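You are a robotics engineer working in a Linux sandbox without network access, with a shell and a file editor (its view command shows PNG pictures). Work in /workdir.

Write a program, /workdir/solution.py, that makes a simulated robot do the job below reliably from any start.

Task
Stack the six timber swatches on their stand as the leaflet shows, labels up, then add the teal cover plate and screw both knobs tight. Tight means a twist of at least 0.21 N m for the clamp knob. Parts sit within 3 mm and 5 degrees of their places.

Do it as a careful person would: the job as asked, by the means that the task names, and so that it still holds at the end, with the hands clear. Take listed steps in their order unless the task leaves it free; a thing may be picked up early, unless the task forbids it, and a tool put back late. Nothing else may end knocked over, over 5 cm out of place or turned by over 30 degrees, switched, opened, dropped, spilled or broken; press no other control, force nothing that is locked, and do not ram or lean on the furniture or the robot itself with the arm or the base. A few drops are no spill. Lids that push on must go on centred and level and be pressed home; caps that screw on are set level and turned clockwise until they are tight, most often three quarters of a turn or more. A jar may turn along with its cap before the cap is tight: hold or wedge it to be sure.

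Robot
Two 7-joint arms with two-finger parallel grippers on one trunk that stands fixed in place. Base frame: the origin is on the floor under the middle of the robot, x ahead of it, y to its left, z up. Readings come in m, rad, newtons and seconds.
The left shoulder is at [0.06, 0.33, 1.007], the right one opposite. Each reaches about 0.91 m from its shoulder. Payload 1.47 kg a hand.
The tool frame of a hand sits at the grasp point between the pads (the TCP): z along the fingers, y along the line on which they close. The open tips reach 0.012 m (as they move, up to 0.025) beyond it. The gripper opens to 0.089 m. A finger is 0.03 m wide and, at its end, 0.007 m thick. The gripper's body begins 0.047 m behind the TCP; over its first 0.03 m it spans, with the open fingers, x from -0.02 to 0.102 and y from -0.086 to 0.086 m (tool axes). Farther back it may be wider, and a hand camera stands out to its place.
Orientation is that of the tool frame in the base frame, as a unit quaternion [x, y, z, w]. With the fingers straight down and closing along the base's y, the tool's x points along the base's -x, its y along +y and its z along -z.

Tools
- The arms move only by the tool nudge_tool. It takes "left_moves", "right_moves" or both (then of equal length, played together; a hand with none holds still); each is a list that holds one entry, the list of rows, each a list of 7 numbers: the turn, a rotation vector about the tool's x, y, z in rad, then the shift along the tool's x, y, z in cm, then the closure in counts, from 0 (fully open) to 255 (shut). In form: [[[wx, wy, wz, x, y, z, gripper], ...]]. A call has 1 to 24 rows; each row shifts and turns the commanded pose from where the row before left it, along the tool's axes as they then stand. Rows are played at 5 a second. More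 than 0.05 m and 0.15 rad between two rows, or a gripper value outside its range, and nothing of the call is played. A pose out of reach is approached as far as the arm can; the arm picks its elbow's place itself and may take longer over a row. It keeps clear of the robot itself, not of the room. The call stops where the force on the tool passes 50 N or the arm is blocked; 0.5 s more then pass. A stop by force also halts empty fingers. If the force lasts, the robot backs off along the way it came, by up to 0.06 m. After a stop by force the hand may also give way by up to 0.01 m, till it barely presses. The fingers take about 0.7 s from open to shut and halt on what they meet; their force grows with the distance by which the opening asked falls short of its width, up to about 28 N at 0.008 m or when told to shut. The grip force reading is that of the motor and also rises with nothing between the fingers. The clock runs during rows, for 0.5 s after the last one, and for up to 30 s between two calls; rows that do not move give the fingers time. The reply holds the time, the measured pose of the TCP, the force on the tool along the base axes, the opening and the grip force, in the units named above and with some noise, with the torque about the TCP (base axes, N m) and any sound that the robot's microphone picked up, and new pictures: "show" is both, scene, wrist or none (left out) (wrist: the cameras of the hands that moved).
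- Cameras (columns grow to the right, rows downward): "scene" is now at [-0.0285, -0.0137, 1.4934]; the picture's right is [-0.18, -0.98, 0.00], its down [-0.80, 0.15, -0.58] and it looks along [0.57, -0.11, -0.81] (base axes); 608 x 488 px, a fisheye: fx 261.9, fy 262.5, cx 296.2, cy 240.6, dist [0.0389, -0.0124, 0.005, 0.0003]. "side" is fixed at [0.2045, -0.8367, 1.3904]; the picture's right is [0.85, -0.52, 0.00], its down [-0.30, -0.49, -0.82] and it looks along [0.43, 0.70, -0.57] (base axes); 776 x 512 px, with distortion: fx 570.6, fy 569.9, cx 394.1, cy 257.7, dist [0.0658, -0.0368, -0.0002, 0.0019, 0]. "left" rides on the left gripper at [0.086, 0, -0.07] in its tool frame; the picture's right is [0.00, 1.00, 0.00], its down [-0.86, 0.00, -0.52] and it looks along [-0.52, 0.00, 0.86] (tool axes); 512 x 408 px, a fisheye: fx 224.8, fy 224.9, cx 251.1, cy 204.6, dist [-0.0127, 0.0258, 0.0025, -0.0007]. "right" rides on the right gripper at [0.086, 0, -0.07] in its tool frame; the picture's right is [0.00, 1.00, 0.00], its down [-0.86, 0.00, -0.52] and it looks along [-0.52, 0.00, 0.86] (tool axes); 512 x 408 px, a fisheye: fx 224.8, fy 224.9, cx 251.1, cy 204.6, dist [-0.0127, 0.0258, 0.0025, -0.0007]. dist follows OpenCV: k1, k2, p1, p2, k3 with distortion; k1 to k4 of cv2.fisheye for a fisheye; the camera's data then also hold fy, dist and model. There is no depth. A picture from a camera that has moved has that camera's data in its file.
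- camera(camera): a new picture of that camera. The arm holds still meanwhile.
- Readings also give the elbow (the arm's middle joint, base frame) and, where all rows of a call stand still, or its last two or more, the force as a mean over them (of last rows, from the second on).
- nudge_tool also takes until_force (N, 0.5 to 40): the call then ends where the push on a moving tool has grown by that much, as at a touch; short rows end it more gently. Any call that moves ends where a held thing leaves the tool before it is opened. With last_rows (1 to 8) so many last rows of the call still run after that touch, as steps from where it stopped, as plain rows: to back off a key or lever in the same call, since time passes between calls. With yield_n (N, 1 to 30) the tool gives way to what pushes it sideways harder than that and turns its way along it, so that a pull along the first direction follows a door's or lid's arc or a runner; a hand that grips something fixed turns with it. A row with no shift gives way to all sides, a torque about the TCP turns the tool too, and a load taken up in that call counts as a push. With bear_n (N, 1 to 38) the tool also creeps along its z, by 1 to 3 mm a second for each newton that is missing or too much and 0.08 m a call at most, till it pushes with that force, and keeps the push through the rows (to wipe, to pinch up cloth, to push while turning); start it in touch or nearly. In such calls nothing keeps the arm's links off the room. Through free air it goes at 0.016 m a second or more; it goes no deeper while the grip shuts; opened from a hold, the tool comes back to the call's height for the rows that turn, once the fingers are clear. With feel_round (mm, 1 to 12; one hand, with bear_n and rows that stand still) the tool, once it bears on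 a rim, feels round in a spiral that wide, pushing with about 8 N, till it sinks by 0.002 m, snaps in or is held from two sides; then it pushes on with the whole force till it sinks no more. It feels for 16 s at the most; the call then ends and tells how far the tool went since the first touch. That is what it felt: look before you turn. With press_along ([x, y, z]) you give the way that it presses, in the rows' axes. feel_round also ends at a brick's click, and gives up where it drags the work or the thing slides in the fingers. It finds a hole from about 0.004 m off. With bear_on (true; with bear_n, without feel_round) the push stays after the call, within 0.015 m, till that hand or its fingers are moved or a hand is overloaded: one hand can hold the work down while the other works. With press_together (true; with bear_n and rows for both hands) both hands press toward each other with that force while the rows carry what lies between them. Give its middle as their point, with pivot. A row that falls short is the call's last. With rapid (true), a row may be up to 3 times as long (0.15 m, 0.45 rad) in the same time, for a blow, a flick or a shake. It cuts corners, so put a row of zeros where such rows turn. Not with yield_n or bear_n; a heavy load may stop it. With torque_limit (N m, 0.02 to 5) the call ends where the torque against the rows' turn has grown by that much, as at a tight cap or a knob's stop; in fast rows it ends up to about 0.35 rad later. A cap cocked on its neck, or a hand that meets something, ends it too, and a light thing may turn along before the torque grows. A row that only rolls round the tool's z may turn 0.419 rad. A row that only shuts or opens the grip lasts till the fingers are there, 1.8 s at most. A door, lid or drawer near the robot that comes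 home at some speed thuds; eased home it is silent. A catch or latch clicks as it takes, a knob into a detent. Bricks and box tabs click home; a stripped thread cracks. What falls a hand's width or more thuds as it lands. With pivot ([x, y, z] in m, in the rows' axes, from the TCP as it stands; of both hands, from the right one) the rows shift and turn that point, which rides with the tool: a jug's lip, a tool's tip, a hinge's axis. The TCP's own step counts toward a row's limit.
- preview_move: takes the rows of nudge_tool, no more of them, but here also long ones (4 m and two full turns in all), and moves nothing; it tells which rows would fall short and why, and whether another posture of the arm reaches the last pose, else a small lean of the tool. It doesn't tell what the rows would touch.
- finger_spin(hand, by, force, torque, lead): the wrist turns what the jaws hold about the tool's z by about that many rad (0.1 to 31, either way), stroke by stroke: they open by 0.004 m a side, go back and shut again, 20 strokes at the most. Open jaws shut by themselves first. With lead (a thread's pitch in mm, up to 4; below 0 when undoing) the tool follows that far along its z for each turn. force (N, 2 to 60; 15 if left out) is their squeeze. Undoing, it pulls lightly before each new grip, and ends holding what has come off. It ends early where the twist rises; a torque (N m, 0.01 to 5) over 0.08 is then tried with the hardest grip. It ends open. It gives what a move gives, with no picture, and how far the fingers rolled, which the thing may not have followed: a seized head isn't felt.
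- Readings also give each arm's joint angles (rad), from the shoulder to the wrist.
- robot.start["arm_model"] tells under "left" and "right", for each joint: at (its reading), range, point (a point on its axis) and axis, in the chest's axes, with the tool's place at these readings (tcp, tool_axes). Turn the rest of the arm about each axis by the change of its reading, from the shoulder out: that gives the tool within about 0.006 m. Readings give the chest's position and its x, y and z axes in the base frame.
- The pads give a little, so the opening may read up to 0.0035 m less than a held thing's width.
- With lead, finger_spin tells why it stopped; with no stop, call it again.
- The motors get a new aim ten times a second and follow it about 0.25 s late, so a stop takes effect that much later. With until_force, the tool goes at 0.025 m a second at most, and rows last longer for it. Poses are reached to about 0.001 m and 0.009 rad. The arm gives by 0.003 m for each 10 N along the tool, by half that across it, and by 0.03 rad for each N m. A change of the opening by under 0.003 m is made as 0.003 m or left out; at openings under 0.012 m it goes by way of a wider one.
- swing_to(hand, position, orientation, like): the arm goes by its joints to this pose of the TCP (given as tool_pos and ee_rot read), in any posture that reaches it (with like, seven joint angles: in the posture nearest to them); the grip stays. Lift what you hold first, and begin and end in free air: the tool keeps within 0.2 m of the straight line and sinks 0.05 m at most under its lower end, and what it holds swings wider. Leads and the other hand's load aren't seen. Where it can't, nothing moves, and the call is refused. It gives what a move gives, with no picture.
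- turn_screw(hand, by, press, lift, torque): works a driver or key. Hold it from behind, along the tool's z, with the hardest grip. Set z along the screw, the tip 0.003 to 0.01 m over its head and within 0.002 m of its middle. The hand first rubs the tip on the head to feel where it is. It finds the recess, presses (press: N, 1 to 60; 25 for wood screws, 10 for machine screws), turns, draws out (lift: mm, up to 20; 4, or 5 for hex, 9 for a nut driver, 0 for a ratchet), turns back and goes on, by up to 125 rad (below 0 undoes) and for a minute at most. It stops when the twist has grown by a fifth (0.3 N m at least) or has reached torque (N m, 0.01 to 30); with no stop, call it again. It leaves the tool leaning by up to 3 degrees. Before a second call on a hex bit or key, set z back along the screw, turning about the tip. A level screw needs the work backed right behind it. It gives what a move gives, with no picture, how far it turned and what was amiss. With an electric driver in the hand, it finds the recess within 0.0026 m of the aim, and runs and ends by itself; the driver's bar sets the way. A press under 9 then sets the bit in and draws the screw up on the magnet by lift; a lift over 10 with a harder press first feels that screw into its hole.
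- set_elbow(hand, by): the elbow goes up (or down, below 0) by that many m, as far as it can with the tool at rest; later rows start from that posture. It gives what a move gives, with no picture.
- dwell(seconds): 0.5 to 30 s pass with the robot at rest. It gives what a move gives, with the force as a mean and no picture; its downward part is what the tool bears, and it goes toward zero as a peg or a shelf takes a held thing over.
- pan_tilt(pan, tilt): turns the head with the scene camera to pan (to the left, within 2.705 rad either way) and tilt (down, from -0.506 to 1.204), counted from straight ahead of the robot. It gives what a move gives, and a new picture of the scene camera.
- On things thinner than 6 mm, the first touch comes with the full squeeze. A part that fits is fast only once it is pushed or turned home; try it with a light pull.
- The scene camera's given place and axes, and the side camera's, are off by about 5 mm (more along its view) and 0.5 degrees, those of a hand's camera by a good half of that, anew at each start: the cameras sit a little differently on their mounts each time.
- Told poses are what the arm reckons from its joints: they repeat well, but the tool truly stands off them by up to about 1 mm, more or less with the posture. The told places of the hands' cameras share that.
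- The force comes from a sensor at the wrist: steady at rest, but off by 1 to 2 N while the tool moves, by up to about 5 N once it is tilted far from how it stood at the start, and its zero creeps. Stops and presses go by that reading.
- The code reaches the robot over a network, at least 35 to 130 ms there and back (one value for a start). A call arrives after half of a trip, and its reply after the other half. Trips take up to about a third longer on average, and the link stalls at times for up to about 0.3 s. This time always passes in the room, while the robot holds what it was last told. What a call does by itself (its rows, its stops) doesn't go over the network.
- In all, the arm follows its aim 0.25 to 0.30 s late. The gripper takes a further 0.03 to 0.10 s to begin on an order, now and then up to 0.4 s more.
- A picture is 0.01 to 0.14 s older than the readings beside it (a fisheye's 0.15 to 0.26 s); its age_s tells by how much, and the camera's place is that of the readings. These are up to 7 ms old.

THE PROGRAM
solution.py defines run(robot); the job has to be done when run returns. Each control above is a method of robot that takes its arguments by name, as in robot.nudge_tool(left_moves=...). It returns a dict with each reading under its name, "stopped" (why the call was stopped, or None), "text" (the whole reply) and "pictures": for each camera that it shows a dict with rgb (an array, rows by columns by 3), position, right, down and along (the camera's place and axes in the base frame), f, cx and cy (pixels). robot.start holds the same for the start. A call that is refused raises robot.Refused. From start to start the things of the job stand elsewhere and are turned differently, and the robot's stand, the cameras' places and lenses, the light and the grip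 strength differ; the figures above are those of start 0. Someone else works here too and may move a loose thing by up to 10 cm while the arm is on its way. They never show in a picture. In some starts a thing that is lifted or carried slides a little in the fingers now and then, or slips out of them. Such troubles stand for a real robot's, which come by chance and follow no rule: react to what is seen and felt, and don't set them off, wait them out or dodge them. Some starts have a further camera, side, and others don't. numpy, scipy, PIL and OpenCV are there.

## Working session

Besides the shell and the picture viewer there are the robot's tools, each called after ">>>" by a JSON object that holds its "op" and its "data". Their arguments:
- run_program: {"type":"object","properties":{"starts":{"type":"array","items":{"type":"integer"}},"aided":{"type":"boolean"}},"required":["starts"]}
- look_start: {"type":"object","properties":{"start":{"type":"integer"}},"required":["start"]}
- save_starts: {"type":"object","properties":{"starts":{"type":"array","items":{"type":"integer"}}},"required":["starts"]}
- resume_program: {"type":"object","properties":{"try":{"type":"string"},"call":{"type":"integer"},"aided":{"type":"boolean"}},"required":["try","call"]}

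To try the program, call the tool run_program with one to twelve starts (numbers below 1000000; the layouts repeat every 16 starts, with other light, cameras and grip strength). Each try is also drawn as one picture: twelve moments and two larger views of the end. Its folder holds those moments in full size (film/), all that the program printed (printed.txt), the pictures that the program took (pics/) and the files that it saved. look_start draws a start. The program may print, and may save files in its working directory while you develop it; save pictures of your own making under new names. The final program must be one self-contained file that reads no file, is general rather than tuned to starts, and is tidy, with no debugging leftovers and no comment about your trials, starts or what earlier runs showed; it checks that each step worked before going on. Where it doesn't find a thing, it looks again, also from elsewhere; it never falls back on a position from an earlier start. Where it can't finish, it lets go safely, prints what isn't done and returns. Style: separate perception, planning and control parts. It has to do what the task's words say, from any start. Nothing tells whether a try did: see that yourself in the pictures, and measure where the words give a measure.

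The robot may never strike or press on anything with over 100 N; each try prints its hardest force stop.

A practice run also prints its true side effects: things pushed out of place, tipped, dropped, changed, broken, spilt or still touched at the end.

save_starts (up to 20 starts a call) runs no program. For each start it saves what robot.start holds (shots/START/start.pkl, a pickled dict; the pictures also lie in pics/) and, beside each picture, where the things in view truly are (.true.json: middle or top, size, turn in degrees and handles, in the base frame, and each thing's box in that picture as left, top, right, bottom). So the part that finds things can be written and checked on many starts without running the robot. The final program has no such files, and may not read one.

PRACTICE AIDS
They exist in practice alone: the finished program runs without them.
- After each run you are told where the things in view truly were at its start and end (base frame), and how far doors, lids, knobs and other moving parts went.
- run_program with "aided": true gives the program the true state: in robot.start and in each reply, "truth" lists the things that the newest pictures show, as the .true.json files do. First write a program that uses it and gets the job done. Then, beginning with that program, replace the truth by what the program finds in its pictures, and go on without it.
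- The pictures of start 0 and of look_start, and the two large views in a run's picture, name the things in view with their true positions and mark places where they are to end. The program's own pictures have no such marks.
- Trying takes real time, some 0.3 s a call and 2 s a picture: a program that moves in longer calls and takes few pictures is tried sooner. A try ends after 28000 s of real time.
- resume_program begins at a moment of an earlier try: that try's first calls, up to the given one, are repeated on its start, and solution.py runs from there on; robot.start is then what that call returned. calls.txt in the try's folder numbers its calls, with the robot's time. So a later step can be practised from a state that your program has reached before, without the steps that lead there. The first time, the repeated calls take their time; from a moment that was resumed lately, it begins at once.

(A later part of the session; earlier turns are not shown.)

View /workdir/runs/028_start314/film.png

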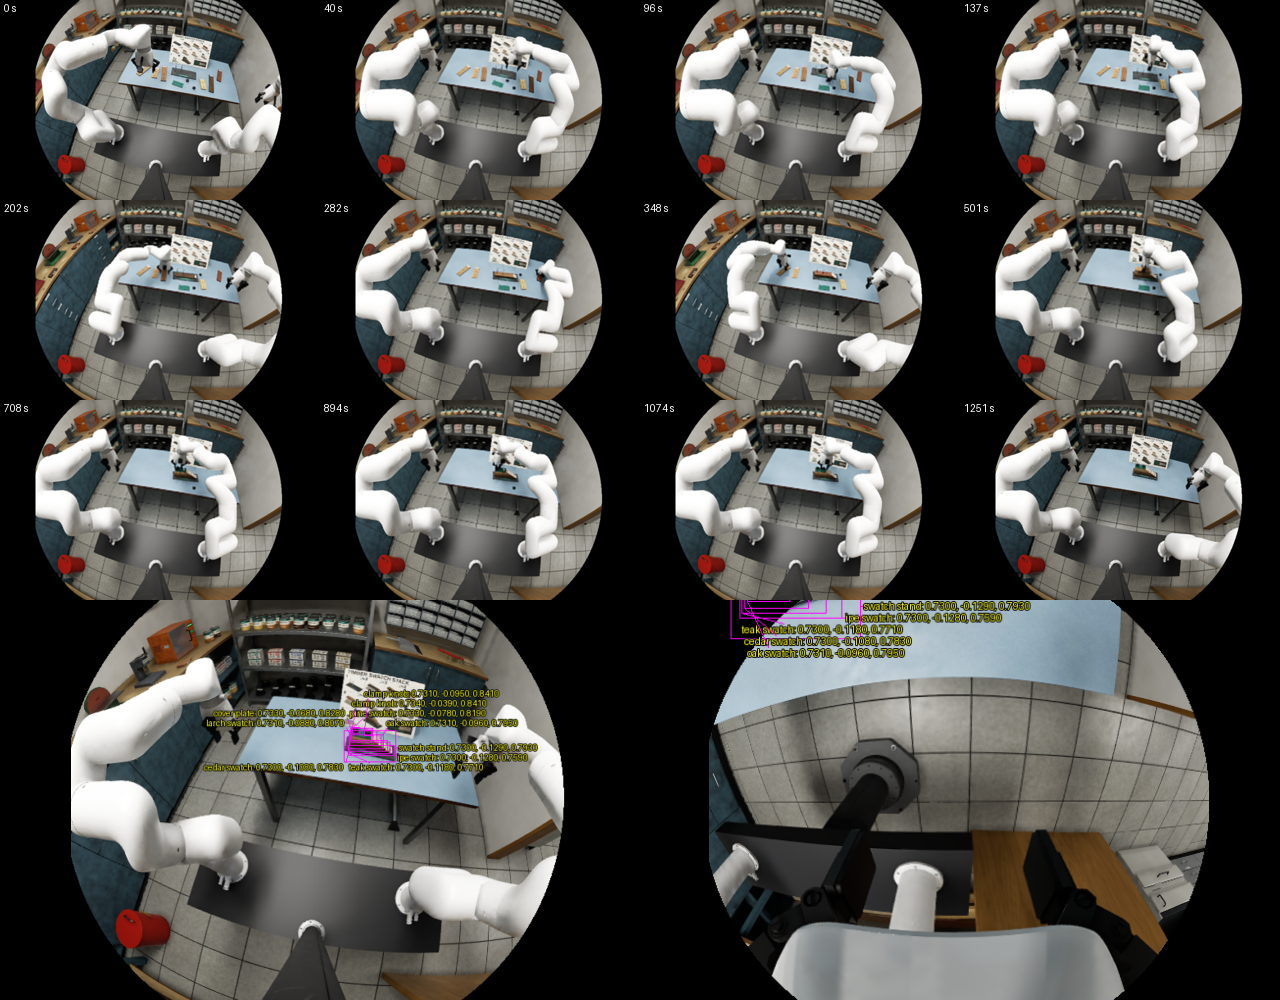

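```bash
cd /workdir/runs; for r in 02[58]_*; do grep -A1 -H " felt " $r/log.txt | cut -c1-175 | sed 's/log.txt//'; done | grep -v '^--' | head -90
```

```text
025_start200/:[74 165] felt 0.001 1.4591 [-0.2661 -1.4274] [-0.1, 0.8, -0.7] 
025_start200/-[76 172]     r [ 0.6936 -0.1236  0.8805] d(0.0 -0.3 -0.1|1 4 3) F [-0.3, 0.3, -1.0] [-0.05, -0.05, -0.01] g 0.0499  q [0.5, 0.8, -0.2, 1.1, 0.2, 1.2, 1.7]
025_start200/:[81 190] felt 0.001 10.1709 [-1.1596  1.7915] [-0.3, -0.4, -0.5] 
025_start200/-[82 191]     r [ 0.6933 -0.1229  0.772 ] d(-0.1 -0.5 -4.3|1 10 3) F [0.0, 0.1, 1.2] [-0.08, -0.03, -0.01] g 0.0499 {'until_force': 5} q [0.5, 0.9, -0.2, 1
025_start200/:[133 282] felt 0.001 11.163 [0.5256 1.2533] [-1.4, -1.1, 2.3] 
025_start200/-[134 287]     r [ 0.6946 -0.1234  0.8828] d(-0.6 -0.2 0.8|6 10 3) F [-0.9, -0.6, -0.7] [0.07, -0.14, 0.0] g 0.0499  q [0.6, 0.8, -0.4, 1.1, 0.2, 1.2, 1.7]
025_start200/:[141 305] felt 0.002 17.8627 [0.2595 0.9515] [-0.6, -0.2, -0.3] 
025_start200/-[142 306]     r [ 0.6954 -0.1238  0.7856] d(-0.0 -0.4 -4.3|-0 3 1) F [-0.9, -0.3, 1.1] [-0.13, -0.06, 0.07] g 0.0499 {'until_force': 5} q [0.5, 0.9, -0.3,
025_start200/:[169 354] felt 0.002 24.1647 [-0.45   -0.7951] [-0.2, 0.4, 5.0] 
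025_start200/-[170 359]     r [ 0.695  -0.1238  0.8791] d(0.4 1.6 3.7|-7 -2 -0) F [-0.4, -0.4, 0.2] [0.04, -0.07, -0.01] g 0.0499  q [0.5, 0.8, -0.3, 1.2, 0.2, 1.2, 1.6
025_start200/:[229 464] felt 0.002 35.78 [-1.8509 -0.2713] [0.4, 0.2, 1.5] stopped in row 1 (right hand): it sank and bears again, or is held from two sides; the com
025_start200/-[230 468]     r [ 0.6893 -0.0898  0.8792] d(0.4 0.0 -1.0|-2 1 -0) F [-0.3, 0.1, -0.1] [-0.03, -0.05, -0.01] g 0.0499  q [0.6, 0.8, -0.4, 1.1, 0.3, 1.3, 1.
025_start200/:[236 489] felt 0.002 36.3693 [-2.5818 -0.2505] [0.4, -0.1, 1.9] stopped in row 1 (right hand): it sank and bears again, or is held from two sides; the com
025_start200/-[237 490]     r [ 0.6889 -0.089   0.8088] d(0.0 -0.0 -3.4|0 0 0) F [0.1, -0.2, 1.4] [0.04, -0.05, -0.02] g 0.0499 {'until_force': 5} q [0.6, 0.9, -0.4, 1.
025_start200/:[287 576] felt 0.002 48.0674 [0.375  1.8551] [0.1, -0.6, 1.1] stopped in row 1 (right hand): it sank and bears again, or is held from two sides; the com
025_start200/-[288 580]     r [ 0.6892 -0.0793  0.879 ] d(0.2 0.0 1.8|-1 -2 0) F [-0.3, -0.5, 0.7] [0.07, -0.05, -0.01] g 0.0499  q [0.6, 0.9, -0.4, 1.1, 0.3, 1.3, 1.7]
025_start200/:[295 596] felt 0.001 48.3791 [-0.7575 -0.4322] [0.0, -0.1, 1.0] stopped in row 1 (right hand): it sank and bears again, or is held from two sides; the com
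025_start200/-[296 597]     r [ 0.6891 -0.0802  0.8207] d(-0.1 -0.3 -3.3|3 0 0) F [-2.0, -1.0, 4.8] [0.05, -0.02, 0.0] g 0.0499 {'until_force': 5} q [0.6, 0.9, -0.4, 1.
025_start200/:[322 642] felt 0.002 60.1395 [-0.3629 -0.2491] [-0.5, -0.5, 1.5] stopped in row 1 (right hand): it sank and bears again, or is held from two sides; the co
025_start200/-[323 645]     r [ 0.6872 -0.0688  0.8791] d(-0.3 -0.1 0.1|-0 3 0) F [-0.5, -0.2, -0.1] [0.03, -0.08, -0.01] g 0.0499  q [0.6, 0.9, -0.4, 1.0, 0.3, 1.3, 1.
025_start200/:[327 670] felt 0.002 60.1222 [0.7391 0.1641] [-2.2, 0.1, 4.9] 
025_start200/-[328 670]     r [ 0.6874 -0.0694  0.8329] d(0.0 -0.0 -3.1|1 -1 0) F [-1.9, 0.4, 8.2] [-0.01, 0.01, -0.04] g 0.0499 {'until_force': 5} q [0.6, 0.9, -0.4, 1
025_start200/:[356 717] felt 0.002 72.1093 [-0.4746  1.0139] [-0.4, -0.7, 0.9] stopped in row 1 (right hand): it sank and bears again, or is held from two sides; the co
025_start200/-[357 719]     r [ 0.6863 -0.0594  0.8794] d(-0.3 0.4 -0.5|-0 3 0) F [-0.7, -0.3, 0.2] [0.06, -0.13, -0.01] g 0.0499  q [0.6, 0.9, -0.3, 1.0, 0.3, 1.3, 1.7
025_start200/:[362 730] felt 0.002 79.8376 [-0.3665  1.1061] [-1.1, 0.1, 0.4] stopped in row 1 (right hand): it sank and bears again, or is held from two sides; the com
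025_start200/:[363 734] felt 0.001 71.838 [-0.6729  1.2075] [-1.0, 0.0, 1.6] stopped in row 1 (right hand): it sank and bears again, or is held from two sides; the com
025_start200/-[364 735]     r [ 0.6863 -0.0592  0.8453] d(0.0 -0.2 -2.8|0 0 -3) F [-2.0, -0.8, 5.3] [0.06, 0.0, 0.0] g 0.0499 {'until_force': 5} q [0.6, 0.9, -0.3, 1.1,
025_start203/:[107 220] felt 0.001 0.6224 [ 1.3803 -0.8355] [-1.0, -1.0, 1.8] 
025_start203/-[109 227]     r [ 0.7118 -0.1214  0.8867] d(-0.9 0.5 2.7|2 10 3) F [-0.2, -0.2, -1.7] [0.02, -0.02, 0.0] g 0.0501  q [0.5, 0.9, -0.3, 1.0, 0.2, 1.3, 1.4] 
025_start203/:[178 350] felt 0.002 19.243 [0.7137 1.1372] [-0.6, -1.4, 3.3] 
025_start203/-[179 355]     r [ 0.7115 -0.1208  0.8763] d(0.3 0.2 0.7|-2 -13 0) F [0.4, 0.1, -1.3] [-0.03, 0.07, 0.01] g 0.0501  q [0.5, 0.9, -0.5, 1.0, 0.4, 1.3, 1.3] 
025_start203/:[212 413] felt 0.001 23.0873 [ 0.4838 -0.332 ] [0.1, 0.7, 0.0] stopped in row 1 (right hand): it sank and bears again, or is held from two sides; the com
025_start203/-[213 418]     r [ 0.7126 -0.1209  0.8804] d(0.2 -0.4 -0.3|3 -2 2) F [0.4, 0.2, -1.0] [-0.06, 0.06, 0.0] g 0.0501  q [0.6, 0.9, -0.5, 1.0, 0.4, 1.3, 1.3] 
025_start203/:[265 508] felt 0.001 35.9477 [-0.2998  0.679 ] [0.4, 0.4, -0.1] stopped in row 1 (right hand): it sank and bears again, or is held from two sides; the com
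025_start203/-[266 512]     r [ 0.7    -0.0878  0.8805] d(-0.3 0.2 0.6|0 0 0) F [0.2, 0.5, -1.1] [-0.09, 0.04, 0.0] g 0.0501  q [0.6, 0.9, -0.5, 1.0, 0.4, 1.3, 1.4] 
025_start203/:[271 525] felt 0.002 35.8759 [-0.6683 -0.3236] [0.2, 0.3, -0.1] stopped in row 1 (right hand): it sank and bears again, or is held from two sides; the com
025_start203/-[272 526]     r [ 0.6999 -0.0883  0.8105] d(-0.0 -0.1 -2.9|0 0 -2) F [-1.8, -0.4, 3.8] [-0.1, 0.11, 0.02] g 0.0501 {'until_force': 5} q [0.6, 1.0, -0.5, 1
025_start203/:[318 602] felt 0.002 47.8689 [-0.3     2.2327] [0.1, 0.6, 0.1] stopped in row 1 (right hand): it sank and bears again, or is held from two sides; the com
025_start203/-[319 605]     r [ 0.6959 -0.0787  0.8792] d(0.2 -0.6 -0.3|0 0 0) F [0.3, 0.6, -1.1] [-0.1, 0.05, 0.0] g 0.0501  q [0.6, 0.9, -0.5, 1.0, 0.4, 1.3, 1.4] 
025_start203/:[358 677] felt 0.001 60.3796 [0.8962 2.0298] [0.6, 0.3, -0.3] stopped in row 1 (right hand): it sank and bears again, or is held from two sides; the com
025_start203/-[359 678]     r [ 0.6924 -0.0682  0.8328] d(-0.1 -0.1 -3.4|0 0 0) F [0.5, 0.4, 0.0] [-0.02, 0.13, 0.02] g 0.0501 {'until_force': 5} q [0.7, 1.0, -0.5, 1.0
025_start203/:[386 723] felt 0.002 79.7629 [0.0392 1.5536] [0.6, 0.5, -0.1] stopped in row 1 (right hand): it sank and bears again, or is held from two sides; the com
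025_start203/:[387 727] felt 0.001 71.6628 [0.0337 1.8561] [0.3, 0.8, 0.1] stopped in row 1 (right hand): it sank and bears again, or is held from two sides; the com
025_start203/-[388 729]     r [ 0.6898 -0.0599  0.8799] d(0.7 -0.2 -0.1|-0 -0 3) F [0.9, 0.5, -1.3] [-0.07, 0.15, 0.01] g 0.0501  q [0.7, 0.9, -0.5, 1.0, 0.4, 1.3, 1.4]
025_start203/:[392 738] felt 0.002 79.8618 [-0.1054  1.4842] [0.6, 0.5, 0.1] stopped in row 1 (right hand): it sank and bears again, or is held from two sides; the com
025_start203/:[393 742] felt 0.001 71.5621 [-0.1111  1.7866] [0.7, 0.6, -0.4] stopped in row 1 (right hand): it sank and bears again, or is held from two sides; the com
025_start203/-[394 742]     r [ 0.6898 -0.0598  0.8458] d(0.0 0.0 -2.6|0 0 0) F [-0.5, 0.1, 2.2] [-0.15, 0.2, 0.01] g 0.0501 {'until_force': 5} q [0.7, 1.0, -0.5, 1.0, 
025_start207/:[99 191] felt 0.001 12.0022 [ 2.1082 -0.2532] [0.5, -0.3, -1.5] 
025_start207/-[100 196]     r [ 0.6969 -0.1232  0.8781] d(-1.2 -1.3 -1.2|-8 -1 -1) F [-0.2, -0.4, -1.9] [0.05, -0.02, -0.01] g 0.05  q [0.4, 0.8, -0.2, 1.1, 0.2, 1.3, 1
025_start207/:[107 213] felt 0.002 24.2099 [1.8672 1.3562] [1.7, -1.6, -0.9] 
025_start207/-[108 216]     r [ 0.6973 -0.1238  0.7705] d(-0.8 0.6 -7.5|-1 8 2) F [-1.5, -1.7, 1.0] [-0.03, -0.1, -0.03] g 0.05 {'until_force': 5} q [0.4, 1.0, -0.2, 1.
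025_start207/:[156 299] felt 0.002 12.5199 [0.627  0.9238] [-0.2, -0.1, -1.5] 
025_start207/-[157 304]     r [ 0.6958 -0.1246  0.8797] d(-0.5 -0.3 1.0|0 0 0) F [-0.4, -0.2, -1.5] [0.02, -0.05, 0.0] g 0.05  q [0.5, 0.8, -0.2, 1.1, 0.2, 1.2, 1.6] 
025_start207/:[164 323] felt 0.002 13.0274 [0.0455 2.0234] [0.2, 1.8, -1.3] 
025_start207/-[165 324]     r [ 0.6964 -0.1242  0.7863] d(-0.1 -0.5 -2.6|4 -8 -6) F [-1.7, 1.4, 3.0] [0.4, 0.01, 0.07] g 0.05 {'until_force': 5} q [0.5, 0.9, -0.2, 1.2,
025_start207/:[211 401] felt 0.001 23.8765 [1.2045 0.3651] [-0.7, -0.5, -0.3] stopped in row 1 (right hand): it sank and bears again, or is held from two sides; the com
025_start207/-[212 406]     r [ 0.6978 -0.1235  0.8797] d(-0.3 0.0 -0.4|3 0 0) F [-0.4, -0.2, -1.0] [0.02, -0.06, 0.0] g 0.05  q [0.5, 0.8, -0.2, 1.1, 0.2, 1.2, 1.6] 
025_start207/:[268 519] felt 0.001 35.476 [0.7044 0.4935] [-2.3, 0.3, 2.4] 
025_start207/-[269 523]     r [ 0.6918 -0.0898  0.8794] d(0.4 -0.0 0.3|3 0 10) F [-0.3, 0.1, -1.6] [-0.03, -0.05, 0.0] g 0.05  q [0.5, 0.8, -0.3, 1.1, 0.2, 1.2, 1.7] 
025_start207/:[274 538] felt 0.002 36.1853 [0.142  0.6673] [-1.0, 0.2, 0.0] stopped in row 1 (right hand): it sank and bears again, or is held from two sides; the com
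025_start207/-[275 539]     r [ 0.6916 -0.0892  0.8087] d(0.0 -0.1 -3.2|0 0 0) F [-0.8, -0.1, -0.4] [0.02, -0.13, 0.0] g 0.05 {'until_force': 5} q [0.5, 0.9, -0.3, 1.2,
025_start207/:[321 617] felt 0.002 48.4821 [0.7937 1.8381] [-0.5, -0.3, -0.5] stopped in row 1 (right hand): it sank and bears again, or is held from two sides; the com
025_start207/-[322 621]     r [ 0.6891 -0.0793  0.8792] d(0.1 0.1 -0.7|0 0 0) F [-0.4, -0.1, -1.9] [0.0, -0.05, 0.01] g 0.05  q [0.5, 0.9, -0.3, 1.1, 0.2, 1.3, 1.7] 
025_start207/:[350 670] felt 0.001 59.9177 [0.599  1.6466] [-0.9, 0.0, -0.5] stopped in row 1 (right hand): it sank and bears again, or is held from two sides; the com
025_start207/-[351 673]     r [ 0.6873 -0.0682  0.8791] d(0.8 -0.2 -0.1|0 0 0) F [-0.6, -0.1, -1.9] [0.0, -0.09, 0.0] g 0.05  q [0.5, 0.9, -0.2, 1.0, 0.2, 1.3, 1.7] 
025_start207/:[355 684] felt 0.002 60.2537 [2.1047 1.0563] [-0.7, 0.1, -1.1] stopped in row 1 (right hand): it sank and bears again, or is held from two sides; the com
025_start207/-[356 685]     r [ 0.6879 -0.0696  0.8325] d(0.0 -0.1 -3.2|0 0 0) F [-2.6, -0.6, 3.3] [-0.08, -0.02, 0.02] g 0.05 {'until_force': 5} q [0.5, 0.9, -0.2, 1.1
025_start207/:[383 723] felt 0.002 79.9876 [0.1643 1.2669] [-0.6, 0.6, -0.3] stopped in row 1 (right hand): it sank and bears again, or is held from two sides; the com
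025_start207/:[384 728] felt 0.001 71.8856 [0.7633 1.2713] [-0.6, 0.3, -0.6] stopped in row 1 (right hand): it sank and bears again, or is held from two sides; the com
025_start207/-[385 730]     r [ 0.6865 -0.0614  0.8794] d(-0.0 0.8 -0.2|0 0 0) F [-0.5, -0.2, -1.6] [0.02, -0.08, 0.0] g 0.05  q [0.5, 0.9, -0.2, 1.0, 0.2, 1.3, 1.7] 
025_start207/:[392 744] felt 0.002 80.3601 [1.0403 1.455 ] [-0.9, 0.4, -0.3] stopped in row 1 (right hand): it sank and bears again, or is held from two sides; the com
025_start207/:[393 750] felt 0.001 72.4603 [0.4393 1.6592] [-1.3, 0.7, -0.4] stopped in row 1 (right hand): it sank and bears again, or is held from two sides; the com
025_start207/-[394 750]     r [ 0.6864 -0.0611  0.8449] d(0.0 -0.0 -3.5|0 0 0) F [-3.3, -0.5, 3.2] [-0.04, -0.11, -0.01] g 0.05 {'until_force': 5} q [0.5, 0.9, -0.2, 1.
028_start1000/:[206 365] felt 0.001 36.0255 [0.448  1.2343] [-0.3, -0.2, 0.9] stopped in row 1 (right hand): it sank and bears again, or is held from two sides; the com
028_start1000/-[207 366]     r [ 0.6917 -0.0894  0.8093] d(0.0 -0.1 -3.0|0 0 0) F [0.1, 0.2, 0.3] [0.02, 0.04, -0.01] g 0.0499 {'until_force': 5} q [0.5, 0.9, -0.2, 1.2
028_start1000/:[283 482] felt 0.001 60.0857 [0.0532 0.6431] [0.6, 0.2, 0.1] stopped in row 1 (right hand): it sank and bears again, or is held from two sides; the com
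028_start1000/-[284 483]     r [ 0.6888 -0.0701  0.8332] d(-0.1 -0.1 -3.1|0 0 0) F [-1.3, -0.5, 4.0] [-0.05, 0.15, -0.02] g 0.0499 {'until_force': 5} q [0.5, 0.9, -0.2,
028_start1000/:[454 910] felt 0.003 87.0562 [-0.6917  0.3118] [7.5, 2.4, 4.6] 
028_start1000/-[456 912]     r [ 0.6903 -0.0885  0.8845] d(0.5 3.3 6.9|-8 -3 0) F [0.7, 0.2, -0.5] [-0.02, 0.1, -0.03] g 0.0423  q [0.5, 0.8, -0.2, 1.1, 0.2, 1.2, 1.7] 
028_start309/:[187 346] felt 0.002 12.0406 [0.234  0.0331] [0.7, 0.7, -0.5] 
028_start309/-[188 347]     r [ 0.6982 -0.1372  0.7866] d(0.0 -0.0 -3.0|0 0 0) F [0.5, 0.6, -0.1] [-0.15, 0.11, -0.03] g 0.0501 {'until_force': 5} q [0.5, 0.9, -0.4, 1.
028_start309/:[267 481] felt 0.002 39.919 [0.6631 0.2692] [0.2, 0.5, 0.6] stopped in row 1 (right hand): it sank and bears again, or is held from two sides; the com
028_start309/-[268 483]     r [ 0.6941 -0.1021  0.8109] d(0.2 0.1 -6.9|-0 0 3) F [-0.1, -0.1, 0.4] [-0.05, 0.03, -0.03] g 0.0501 {'until_force': 5} q [0.7, 1.0, -0.6, 1
028_start309/:[321 582] felt 0.001 47.6544 [-1.0098  1.1123] [-0.3, -2.7, 5.0] 
028_start309/-[322 583]     r [ 0.6911 -0.0909  0.8223] d(0.0 -0.1 -2.6|3 0 -1) F [0.0, -2.0, 6.7] [-0.15, 0.08, -0.11] g 0.0501 {'until_force': 5} q [0.7, 1.0, -0.6, 1
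028_start309/:[402 717] felt 0.003 87.349 [-2.5291  1.1786] [-0.9, -0.5, 0.6] stopped in row 1 (right hand): it sank and bears again, or is held from two sides; the com
028_start309/-[404 718]     r [ 0.6834 -0.0433  0.8857] d(0.6 -0.0 0.8|-2 1 0) F [0.0, 0.1, -0.6] [-0.02, 0.0, -0.02] g 0.0424  q [0.7, 1.0, -0.6, 0.9, 0.5, 1.4, 1.7] 
028_start309/:[491 1014] felt 0.003 87.0536 [-1.8213  1.108 ] [0.1, -0.2, 0.3] stopped in row 1 (right hand): it sank and bears again, or is held from two sides; the co
028_start309/-[493 1016]     r [ 0.6913 -0.099   0.8857] d(-0.1 0.4 0.0|0 0 0) F [0.7, 0.7, -0.1] [-0.09, 0.1, -0.02] g 0.0428  q [0.5, 0.8, -0.2, 1.1, 0.2, 1.2, 1.7] 
028_start312/:[150 304] felt 0.001 24.2147 [-0.147   1.5887] [0.8, -1.1, 4.7] 
```

```bash
cd /workdir/runs; for r in 02[2348]_*; do grep -B1 -A1 -H " felt 0.003" $r/log.txt | sed 's/log.txt//; s/stopped in.*/STOP/; s/ F .*//; s/_start//' | cut -c1-110 | grep -v '^--' | paste - - - | sed 's/\t[0-9]*\/.\[[0-9 ]*\]/ /g; s/ r \[.*\]//'; done; grep -h "felt 0.003.*stopped" 028_start309/log.txt | head -1; echo; grep -h "knob [fs].* knob d(" 028_*/log.txt | awk '{print $(NF-1),$NF}' | sort | head -12
```

```text
0281000/-[453 892] BLOCKED second knob 92.4594  felt 0.003 87.0562 [-0.6917  0.3118] [7.5, 2.4, 4.6]       d(0.5 3.3 6.9|-8 -3 0)
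028309/-[401 709] BLOCKED first knob 92.4462  felt 0.003 87.349 [-2.5291  1.1786] [-0.9, -0.5, 0.6] STOP      d(0.6 -0.0 0.8|-2 1 0)
028309/-[490 1008] BLOCKED second knob 93.0545  felt 0.003 87.0536 [-1.8213  1.108 ] [0.1, -0.2, 0.3] STOP      d(-0.1 0.4 0.0|0 0 0)
028312/-[367 681] BLOCKED first knob 93.1558  felt 0.003 87.2563 [-0.7725  1.7326] [2.1, 0.4, -0.2] STOP      d(0.1 -0.7 -0.1|3 0 0)
028312/-[453 981] BLOCKED second knob 93.0648  felt 0.003 87.2645 [-0.5489  1.03  ] [0.4, 1.3, -0.1] STOP      d(0.5 0.1 0.5|0 0 0)
028313/-[333 572] BLOCKED first knob 92.0928  felt 0.003 87.7935 [-0.341   0.4001] [2.3, 1.8, 0.5] STOP      d(0.1 0.8 0.2|0 0 0)
028314/-[467 939] BLOCKED second knob 92.288  felt 0.003 86.3898 [-0.2853  0.8221] [6.5, -5.7, 5.1]       d(-7.3 4.3 6.4|-12 -11 -0)
028315/-[337 569] BLOCKED first knob 92.2909  felt 0.003 86.793 [-2.6112  0.3036] [0.9, 0.4, 0.4] STOP      d(-1.1 0.9 0.6|0 0 0)
028315/-[430 879] BLOCKED second knob 93.4431  felt 0.003 87.5525 [-2.1303  0.7598] [0.8, 0.0, 0.5] STOP      d(0.3 -0.0 0.8|0 0 0)
028316/-[460 944] BLOCKED second knob 92.1588  felt 0.003 87.1765 [-1.1235  0.5598] [3.1, 2.4, -0.7] STOP      d(-0.2 0.1 -1.0|3 1 -0)
028317/-[358 629] BLOCKED first knob 92.795  felt 0.003 86.7947 [-0.9938  1.9452] [0.8, -1.0, 1.0] STOP      d(-0.4 -0.1 -0.3|2 -1 0)
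028317/-[435 919] BLOCKED second knob 92.3002  felt 0.003 87.5028 [-0.6798  0.8301] [0.1, -0.3, 0.8] STOP      d(1.0 -0.0 0.8|0 0 0)
028318/-[347 587] BLOCKED first knob 92.2031  felt 0.003 87.2046 [-0.3515  0.4715] [0.2, -0.5, 1.1] STOP      d(0.4 -0.5 0.0|0 0 0)
028319/-[469 950] BLOCKED second knob 92.2283  felt 0.003 87.0284 [-0.0517  0.1481] [-5.2, -1.2, 5.5]       d(0.3 -0.5 4.2|-3 3 -0)
[402 717] felt 0.003 87.349 [-2.5291  1.1786] [-0.9, -0.5, 0.6] stopped in row 1 (right hand): it sank and bears again, or is held from two sides; the com

hole:16/0.29 side:30/0.26
hole:16/0.44 side:28/0.46
hole:16/0.56 side:33/0.37
hole:16/0.56 side:33/0.88
hole:16/0.73 side:33/0.81
hole:16/0.75 side:33/0.65
hole:16/0.77 side:33/0.78
hole:16/0.80 side:33/0.90
hole:16/0.81 side:24/0.56
hole:16/0.81 side:33/0.81
hole:16/0.88 side:30/0.57
hole:16/0.88 side:30/0.65
```

```bash
cd /workdir/runs; for r in 02[238]_*; do echo $r $(grep -c "BLOCKED.*knob" $r/log.txt) $(grep  "BLOCKED" $r/log.txt | grep -vc knob); done | paste - - - -; grep -h "BLOCKED first knob" -B9 028_start315/log.txt 028_start309/log.txt | cut -c1-170; grep -n "felt\|BLOCKED" ../dev/p6_job.py; for r in 028_*; do grep -h "knob [fs].* knob d(" $r/log.txt | sed 's/.*knob d/d/' | tr '\n' ';'; echo; done
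```

```text
022_start204 2 0	022_start205 2 3	022_start206 1 2	022_start207 2 22
022_start210 1 0	022_start214 1 3	023_start207 2 25	023_start210 1 3
023_start211 2 2	023_start216 1 2	023_start217 0 3	028_start1000 1 2
028_start1008 0 0	028_start309 2 3	028_start312 2 4	028_start313 1 1
028_start314 1 5	028_start315 2 0	028_start316 1 2	028_start317 2 4
028_start318 1 2	028_start319 1 1		
[330 559] held first knob d(-0.0 0.1 -0.4|7 -0 0) 0.92 0.92 hole:16/0.92 side:27/0.92
[330 559] seat? cover d(-1.0 0.3 -0.5|-1 1 0) hole:32/0.59 holeE:10/1.00 side:40/1.00
[331 560]     r [ 0.6861 -0.0467  0.8853] d(-0.5 -0.8 0.8|-1 2 0) F [-0.4, -0.3, -0.5] [0.04, -0.07, 0.0] g 0.0297  q [0.7, 1.0, -0.6, 0.9, 0.4, 1.4, 1.5] 
[332 561] held first knob d(0.0 -0.1 0.6|1 -0 -0) 0.85 0.94 hole:16/0.94 side:27/0.80
[333 563]     r [ 0.6861 -0.0466  0.8767] d(-0.2 -0.6 -0.1|-1 0 0) F [-0.3, -0.3, -0.4] [0.05, -0.05, -0.01] g 0.0297  q [0.7, 1.0, -0.5, 1.0, 0.5, 1.3, 1.5] 
[334 564]     r [ 0.6861 -0.0466  0.8767] d(-0.8 0.4 -0.2|-1 0 0) F [0.0, -0.3, -0.8] [0.05, 0.0, -0.02] g 0.0297  q [0.7, 1.0, -0.5, 1.0, 0.4, 1.3, 1.5] 
[335 566]     r [ 0.6861 -0.0466  0.8767] d(0.5 -0.3 0.1|-1 0 0) F [-0.3, -0.4, -0.6] [0.08, -0.03, -0.01] g 0.0297  q [0.7, 1.0, -0.5, 1.0, 0.5, 1.3, 1.5] 
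[336 567]     r [ 0.6861 -0.0466  0.8767] d(0.5 -0.3 0.1|-1 0 0) F [-0.2, -0.3, -0.5] [0.05, -0.02, -0.01] g 0.0297  q [0.7, 1.0, -0.5, 1.0, 0.5, 1.3, 1.5] 
[337 569]     r [ 0.6861 -0.0466  0.8632] d(-0.5 -0.3 -8.8|-1 0 0) F [-0.2, -0.1, -0.5] [0.03, -0.03, -0.02] g 0.0297 {'until_force': 2.5} q [0.7, 1.0, -0.5, 1.0, 0.5, 1.
[337 569] BLOCKED first knob 92.2909
--
[394 698]     r [ 0.5974 -0.0558  0.8158] d(-0.4 -0.2 0.4|-1 0 -0) F [0.1, 0.6, 0.1] [-0.08, 0.0, -0.01] g 0.0296  q [1.0, 0.7, -0.7, 1.6, 0.5, 1.0, 1.6] 
[395 699]     r [ 0.5974 -0.0558  0.8867] d(-0.8 -0.9 -0.1|-1 0 -3) F [-0.1, 0.2, -0.2] [-0.05, -0.01, -0.01] g 0.0296  q [1.0, 0.6, -0.7, 1.6, 0.5, 1.1, 1.6] 
[396 700] held first knob d(0.0 -0.7 -0.1|-24 0 0) 0.73 0.63 hole:16/0.63 side:27/0.80
[396 700] seat? cover d(-0.4 1.2 -0.6|-1 0 -0) hole:32/0.56 holeE:10/1.00 labelE:10/0.50 side:40/1.00
[397 702]     r [ 0.686  -0.0449  0.8839] d(0.0 -0.3 0.6|-1 -2 3) F [0.5, 0.3, -0.6] [-0.06, 0.08, -0.01] g 0.0296  q [0.7, 1.0, -0.6, 0.9, 0.5, 1.4, 1.7] 
[398 704] held first knob d(-0.0 0.6 0.4|19 -0 -0) 0.65 0.52 hole:16/0.52 side:27/0.72
[399 706]     r [ 0.6859 -0.0445  0.8755] d(-0.3 -0.3 1.0|-2 -0 4) F [0.3, 0.3, -0.2] [-0.05, 0.04, -0.02] g 0.0296  q [0.7, 1.0, -0.6, 1.0, 0.5, 1.3, 1.7] 
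[400 707]     r [ 0.6859 -0.0445  0.8755] d(-0.4 -0.2 -0.0|-2 -0 3) F [0.2, 0.3, -0.2] [-0.05, 0.03, -0.02] g 0.0296  q [0.7, 1.0, -0.6, 1.0, 0.5, 1.3, 1.7] 
[401 709]     r [ 0.6859 -0.0445  0.862 ] d(-0.1 -0.3 -8.9|-2 -0 5) F [0.0, 0.5, -0.5] [-0.07, -0.01, -0.02] g 0.0296 {'until_force': 2.5} q [0.7, 1.0, -0.6, 1.0, 0.5, 1.
[401 709] BLOCKED first knob 92.4462
446:        if self.foot_height() >= floor: note("BLOCKED", self.load.name, self.foot_height() * 1000) #dbg
453:        note("felt", width, self.foot_height() * 1000, 1000 * (self.right.pose - self.over_seat(self.foot_height()))[:2, 3], self.right.read("ft_force"), (self.right.reading["stopped"] or "")[:90]) #dbg
d(-0.7 -1.0 7.6|-0 0 -72) hole:16/0.92 side:33/0.80;d(-0.9 -0.8 -0.0|-0 -0 -111) hole:16/0.88 side:33/0.75;d(-1.2 -0.6 7.3|0 0 73) hole:16/0.96 side:33/0.97;d(0.0 -0.8 1.0|0 -0 -172) hole:16/0.88 side:33/0.58;
d(-0.9 -0.5 7.0|-0 -0 41) hole:16/1.00 side:33/0.67;d(-0.9 -0.6 0.1|0 -1 53) hole:16/0.88 side:33/0.69;d(-1.0 -0.6 7.3|0 -0 -120) hole:16/1.00 side:33/0.76;d(-1.0 -0.7 -0.3|0 -1 -70) hole:16/0.88 side:33/0.66;
d(-0.5 -0.6 7.2|0 0 526) hole:16/0.29 side:30/0.26;d(0.6 -2.6 9.2|0 -0 -374) hole:16/1.00 side:30/0.68;d(0.5 -1.7 1.8|-0 -0 -326) hole:16/0.44 side:28/0.46;d(-0.9 -2.3 -0.2|-0 -0 373) hole:16/0.81 side:24/0.56;d(-0.4 -2.0 8.0|-0 -0 -5) hole:16/1.00 side:33/0.82;d(0.2 -2.1 1.6|0 -0 -369) hole:16/0.88 side:30/0.57;
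d(-1.3 -1.1 7.2|-0 -0 3) hole:16/0.81 side:33/0.81;d(-0.9 -0.9 0.4|-0 -0 164) hole:16/1.00 side:33/0.65;d(-1.0 -0.8 7.7|-0 -0 28) hole:16/0.89 side:33/0.91;d(-0.4 -0.7 0.5|0 -1 -296) hole:16/0.92 side:30/0.60;
d(-1.1 -0.4 7.0|0 -0 -69) hole:16/1.00 side:33/0.78;d(-0.3 -0.3 0.5|0 -0 128) hole:16/0.88 side:33/0.76;d(-0.7 -0.1 7.2|0 0 -24) hole:16/1.00 side:33/0.80;d(-0.7 -0.2 0.2|0 -1 -342) hole:16/0.88 side:30/0.72;
d(-0.7 -0.4 7.3|-0 0 10) hole:16/0.73 side:33/0.81;d(-0.7 -0.6 0.2|-0 -0 121) hole:16/0.75 side:33/0.65;d(-1.0 -0.5 7.5|-0 1 -8) hole:16/0.56 side:33/0.88;d(-1.2 -0.4 7.3|-0 -0 60) hole:16/0.80 side:33/0.90;d(-1.0 -0.6 0.1|-0 -1 -78) hole:16/0.89 side:33/0.75;
d(0.2 -2.8 9.4|-0 -0 -281) hole:16/1.00 side:30/0.67;d(-0.3 -2.0 0.9|-0 -0 -115) hole:16/0.56 side:33/0.37;d(-0.2 -2.7 0.1|-0 -1 101) hole:16/0.88 side:33/0.76;d(-0.0 -2.0 9.0|-0 -0 -695) hole:16/1.00 side:30/0.87;d(-0.8 -1.9 0.7|0 -1 -414) hole:16/0.94 side:30/0.86;
d(-1.3 -0.6 7.0|-0 -1 33) hole:16/1.00 side:33/0.89;d(-1.1 -0.8 -0.6|0 -1 -59) hole:16/0.94 side:33/0.84;d(-1.1 -0.9 7.0|-0 -0 -12) hole:16/1.00 side:33/0.88;d(-1.2 -1.0 -0.6|-0 -1 58) hole:16/0.94 side:33/0.81;
d(-1.3 -0.7 7.1|-0 -1 -34) hole:16/1.00 side:33/0.89;d(-1.4 -1.0 -0.5|-0 -1 104) hole:16/0.94 side:33/0.83;d(-1.4 -0.9 7.1|-0 -1 -8) hole:16/1.00 side:33/0.92;d(-1.2 -0.9 0.2|0 -1 -312) hole:16/1.00 side:30/0.84;
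d(-0.7 -0.6 7.3|-0 -0 -31) hole:16/1.00 side:33/0.79;d(-0.7 -0.5 -0.0|-0 -0 155) hole:16/0.92 side:33/0.70;d(-0.6 -0.5 7.2|0 -0 -63) hole:16/1.00 side:33/0.76;d(-0.8 -0.6 -0.3|0 -1 -371) hole:16/0.88 side:30/0.65;
d(-0.8 -0.5 7.3|0 0 -52) hole:16/0.77 side:33/0.78;d(-0.5 -0.4 -0.1|-0 -0 144) hole:16/0.88 side:33/0.62;d(-0.7 -0.6 7.3|-0 0 -63) hole:16/0.97 side:33/0.76;d(-1.0 -0.3 -0.3|-0 -1 54) hole:16/0.88 side:33/0.73;
```

```bash
cd /workdir/runs; for r in 028_start315 028_start309 028_start317 028_start1008; do echo $r; grep -h "confirm stand" $r/log.txt | cut -c1-170; done; grep -n "confirm" ../dev/p3_find.py | head
```

```text
028_start315
[42 100] confirm stand d(-1.7 1.6 0.4|0 0 -0) holeE:20/0.90 labelE:20/1.00 mark:28/0.96 side:91/1.00 stud:28/0.93 T(0.2 0.1 0.3)
[51 116] confirm stand d(0.4 10.7 0.2|0 1 -83) holeE:20/0.90 labelE:20/1.00 mark:28/1.00 side:100/1.00 stud:28/0.96 T(0.7 0.6 -0.1)
[53 119] confirm stand d(0.0 0.1 -0.1|-0 -0 2) holeE:20/0.90 labelE:20/1.00 mark:28/0.87 side:91/1.00 stud:28/0.89 T(0.7 0.6 -0.0)
[62 132] confirm stand d(1.6 2.3 0.1|0 0 14) holeE:20/0.90 labelE:20/1.00 mark:28/1.00 side:100/1.00 stud:28/0.89 T(0.7 0.7 0.3)
[64 137] confirm stand d(0.0 -0.2 -0.4|-0 -1 -1) holeE:20/0.90 labelE:20/1.00 mark:28/0.91 side:100/1.00 stud:56/0.76 T(0.6 0.6 0.2)
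[89 178] confirm stand d(0.0 0.0 -0.0|-0 -0 -0) holeE:8/1.00 labelE:20/1.00 mark:28/0.63 side:100/1.00 stud:52/0.86 T(0.8 0.6 0.3)
[136 258] confirm stand d(-0.0 -0.0 0.0|0 -0 -0) holeE:7/1.00 labelE:20/1.00 mark:6/0.83 side:100/1.00 stud:44/0.86 T(0.8 0.8 0.2)
[164 301] confirm stand d(0.0 0.0 0.0|-0 0 0) holeE:6/1.00 labelE:20/1.00 mark:6/1.00 side:100/1.00 stud:36/0.92 T(0.8 0.7 0.2)
[214 383] confirm stand d(-0.0 0.0 -0.0|-0 0 -0) holeE:5/1.00 labelE:20/1.00 mark:5/0.60 side:100/1.00 stud:28/1.00 T(0.9 0.8 0.3)
[262 458] confirm stand d(0.0 -0.0 -0.0|-0 -0 -0) holeE:4/1.00 labelE:20/1.00 mark:5/0.40 side:100/1.00 stud:20/1.00 T(0.6 0.6 0.3)
[289 497] confirm stand d(0.0 -0.0 -0.0|0 -0 -0) holeE:3/1.00 labelE:20/1.00 mark:4/0.75 side:100/1.00 stud:12/1.00 T(1.0 0.5 0.3)
[316 540] confirm stand d(0.0 0.0 -0.0|-0 -0 -0) holeE:1/1.00 labelE:20/1.00 mark:4/1.00 side:100/1.00 stud:4/0.50 T(0.7 0.7 0.3)
028_start309
[79 158] confirm stand d(-0.6 0.5 0.5|0 0 -3) holeE:20/0.85 labelE:20/1.00 mark:28/0.95 side:89/1.00 stud:28/0.93 T(-0.7 0.0 -0.1)
[90 180] confirm stand d(-0.2 0.0 0.3|1 -1 -1) holeE:20/0.90 labelE:20/1.00 mark:28/0.92 side:88/1.00 stud:28/0.89 T(-1.0 0.1 -0.5)
[99 193] confirm stand d(-0.6 3.4 -0.2|0 0 20) holeE:20/0.90 labelE:20/1.00 mark:28/1.00 side:100/1.00 stud:28/0.93 T(-0.1 -0.3 0.4)
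[101 198] confirm stand d(0.7 0.5 -0.3|-0 -1 -1) holeE:20/0.90 labelE:20/1.00 mark:28/0.65 side:100/1.00 stud:56/0.70 T(0.5 -1.0 0.4)
[128 242] confirm stand d(0.0 0.0 0.0|-0 0 -0) holeE:8/1.00 labelE:20/1.00 mark:28/0.54 side:100/1.00 stud:52/0.71 T(0.6 -0.6 0.4)
[193 354] confirm stand d(-0.0 0.0 0.0|-0 -0 0) holeE:7/1.00 labelE:20/1.00 mark:6/0.63 side:100/1.00 stud:44/0.91 T(0.5 -0.7 0.4)
[222 401] confirm stand d(-0.0 0.0 -0.0|0 -0 -0) holeE:6/1.00 labelE:20/1.00 mark:6/0.91 side:100/1.00 stud:36/1.00 T(0.5 -0.7 0.4)
[276 491] confirm stand d(-0.0 0.0 -0.0|-0 -0 0) holeE:5/1.00 labelE:20/1.00 mark:5/0.80 side:100/1.00 stud:28/0.96 T(0.5 -0.7 0.4)
[327 590] confirm stand d(0.0 -0.0 -0.0|-0 0 -0) holeE:4/1.00 labelE:20/1.00 mark:3/0.60 side:100/1.00 stud:20/0.95 T(0.4 -0.7 0.4)
[354 630] confirm stand d(-0.0 0.0 -0.0|-0 -0 -0) holeE:2/1.00 labelE:20/1.00 mark:3/0.57 side:100/1.00 stud:12/1.00 T(0.4 -0.7 0.4)
[381 674] confirm stand d(0.0 -0.0 0.0|0 0 0) holeE:1/1.00 labelE:20/1.00 mark:3/0.00 side:100/1.00 stud:8/0.75 T(0.5 -0.5 0.4)
028_start317
[42 94] confirm stand d(0.2 3.1 0.3|0 0 5) holeE:20/0.90 labelE:20/1.00 mark:28/0.99 side:91/1.00 stud:28/0.92 T(0.1 0.4 0.6)
[53 113] confirm stand d(0.1 0.1 0.0|-0 0 0) holeE:20/0.90 labelE:20/1.00 mark:28/0.68 side:91/1.00 stud:28/0.89 T(0.4 1.2 0.2)
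[62 127] confirm stand d(0.2 2.3 -0.1|0 0 25) holeE:20/0.90 labelE:20/1.00 mark:28/1.00 side:100/1.00 stud:28/0.92 T(0.5 0.7 0.3)
[64 132] confirm stand d(0.7 -0.3 0.1|0 -1 -3) holeE:20/1.00 labelE:20/1.00 mark:28/0.81 side:100/1.00 stud:56/0.70 T(0.5 -0.0 0.1)
[92 178] confirm stand d(0.0 -0.0 0.0|0 0 0) holeE:8/1.00 labelE:20/1.00 mark:28/0.58 side:100/1.00 stud:52/0.71 T(0.1 0.0 0.1)
[144 268] confirm stand d(0.0 -0.0 -0.0|-0 -0 -0) holeE:8/1.00 labelE:20/1.00 mark:6/0.83 side:100/1.00 stud:44/0.89 T(0.3 -0.1 0.1)
[173 319] confirm stand d(0.0 0.0 -0.0|-0 0 -0) holeE:6/1.00 labelE:20/1.00 mark:6/0.67 side:100/1.00 stud:36/0.94 T(0.3 0.1 0.1)
[226 415] confirm stand d(-0.0 -0.0 0.0|0 -0 0) holeE:6/1.00 labelE:20/1.00 mark:5/0.60 side:100/1.00 stud:28/1.00 T(0.4 -0.2 0.1)
[279 503] confirm stand d(-0.0 0.0 0.0|-0 -0 -0) holeE:4/1.00 labelE:20/1.00 mark:5/0.98 side:100/1.00 stud:20/1.00 T(0.3 -0.0 0.1)
[308 551] confirm stand d(-0.0 -0.0 0.0|0 -0 -0) holeE:2/1.00 labelE:20/1.00 mark:4/1.00 side:100/1.00 stud:12/1.00 T(0.2 0.1 0.1)
[335 592] confirm stand d(-0.0 0.0 -0.0|-0 -0 -0) holeE:2/1.00 labelE:20/1.00 mark:4/0.25 side:100/1.00 stud:4/1.00 T(0.3 0.1 0.1)
028_start1008
[64 131] confirm stand d(0.6 -1.5 0.2|0 0 -2) holeE:20/0.90 labelE:20/1.00 mark:25/0.96 side:89/1.00 stud:28/0.89 T(-0.8 -0.6 0.4)
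[73 144] confirm stand d(2.2 8.9 0.1|0 0 10) holeE:20/0.90 labelE:20/1.00 mark:28/1.00 side:100/1.00 stud:28/0.89 T(-0.4 -0.6 0.2)
[75 149] confirm stand d(-0.4 0.2 -0.1|-0 -1 -1) holeE:20/1.00 labelE:20/1.00 mark:28/0.88 side:100/1.00 stud:56/0.81 T(-0.3 -0.1 0.2)
[102 191] confirm stand d(-0.0 0.0 -0.0|0 -0 0) holeE:8/1.00 labelE:20/1.00 mark:28/0.80 side:100/1.00 stud:52/0.79 T(-0.3 -0.2 0.1)
[163 289] confirm stand d(-0.0 -0.0 0.0|0 0 0) holeE:7/1.00 labelE:20/1.00 mark:6/0.67 side:100/1.00 stud:44/0.91 T(-0.4 -0.2 0.2)
[187 326] confirm stand d(0.0 -0.0 0.0|0 -0 -0) holeE:6/1.00 labelE:20/1.00 mark:6/0.50 side:100/1.00 stud:36/0.92 T(-0.0 -0.3 0.1)
[237 406] confirm stand d(-0.0 0.0 -0.0|-0 0 0) holeE:5/1.00 labelE:20/1.00 mark:5/1.00 side:100/1.00 stud:28/1.00 T(-0.2 -0.2 0.2)
[284 477] confirm stand d(0.0 0.0 -0.0|0 0 0) holeE:4/1.00 labelE:20/0.95 mark:5/1.00 side:100/1.00 stud:20/1.00 T(-0.1 -0.3 0.2)
[312 518] confirm stand d(-0.0 -0.0 -0.0|-0 0 0) holeE:3/1.00 labelE:20/1.00 mark:4/0.88 side:100/1.00 stud:12/1.00 T(-0.4 -0.2 0.2)
[340 561] confirm stand d(-0.0 0.0 -0.0|-0 -0 -0) holeE:1/1.00 labelE:20/1.00 mark:4/0.44 side:100/1.00 stud:4/1.00 T(-0.4 -0.2 0.1)
145:    def confirm(self, name, view):
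153:            note("unconfirmed", name, show(fit)) #dbg
155:        note("confirm", name, diff(self.poses[name], fit.pose), show(fit), truth_diff(name, fit.pose)) #dbg
```

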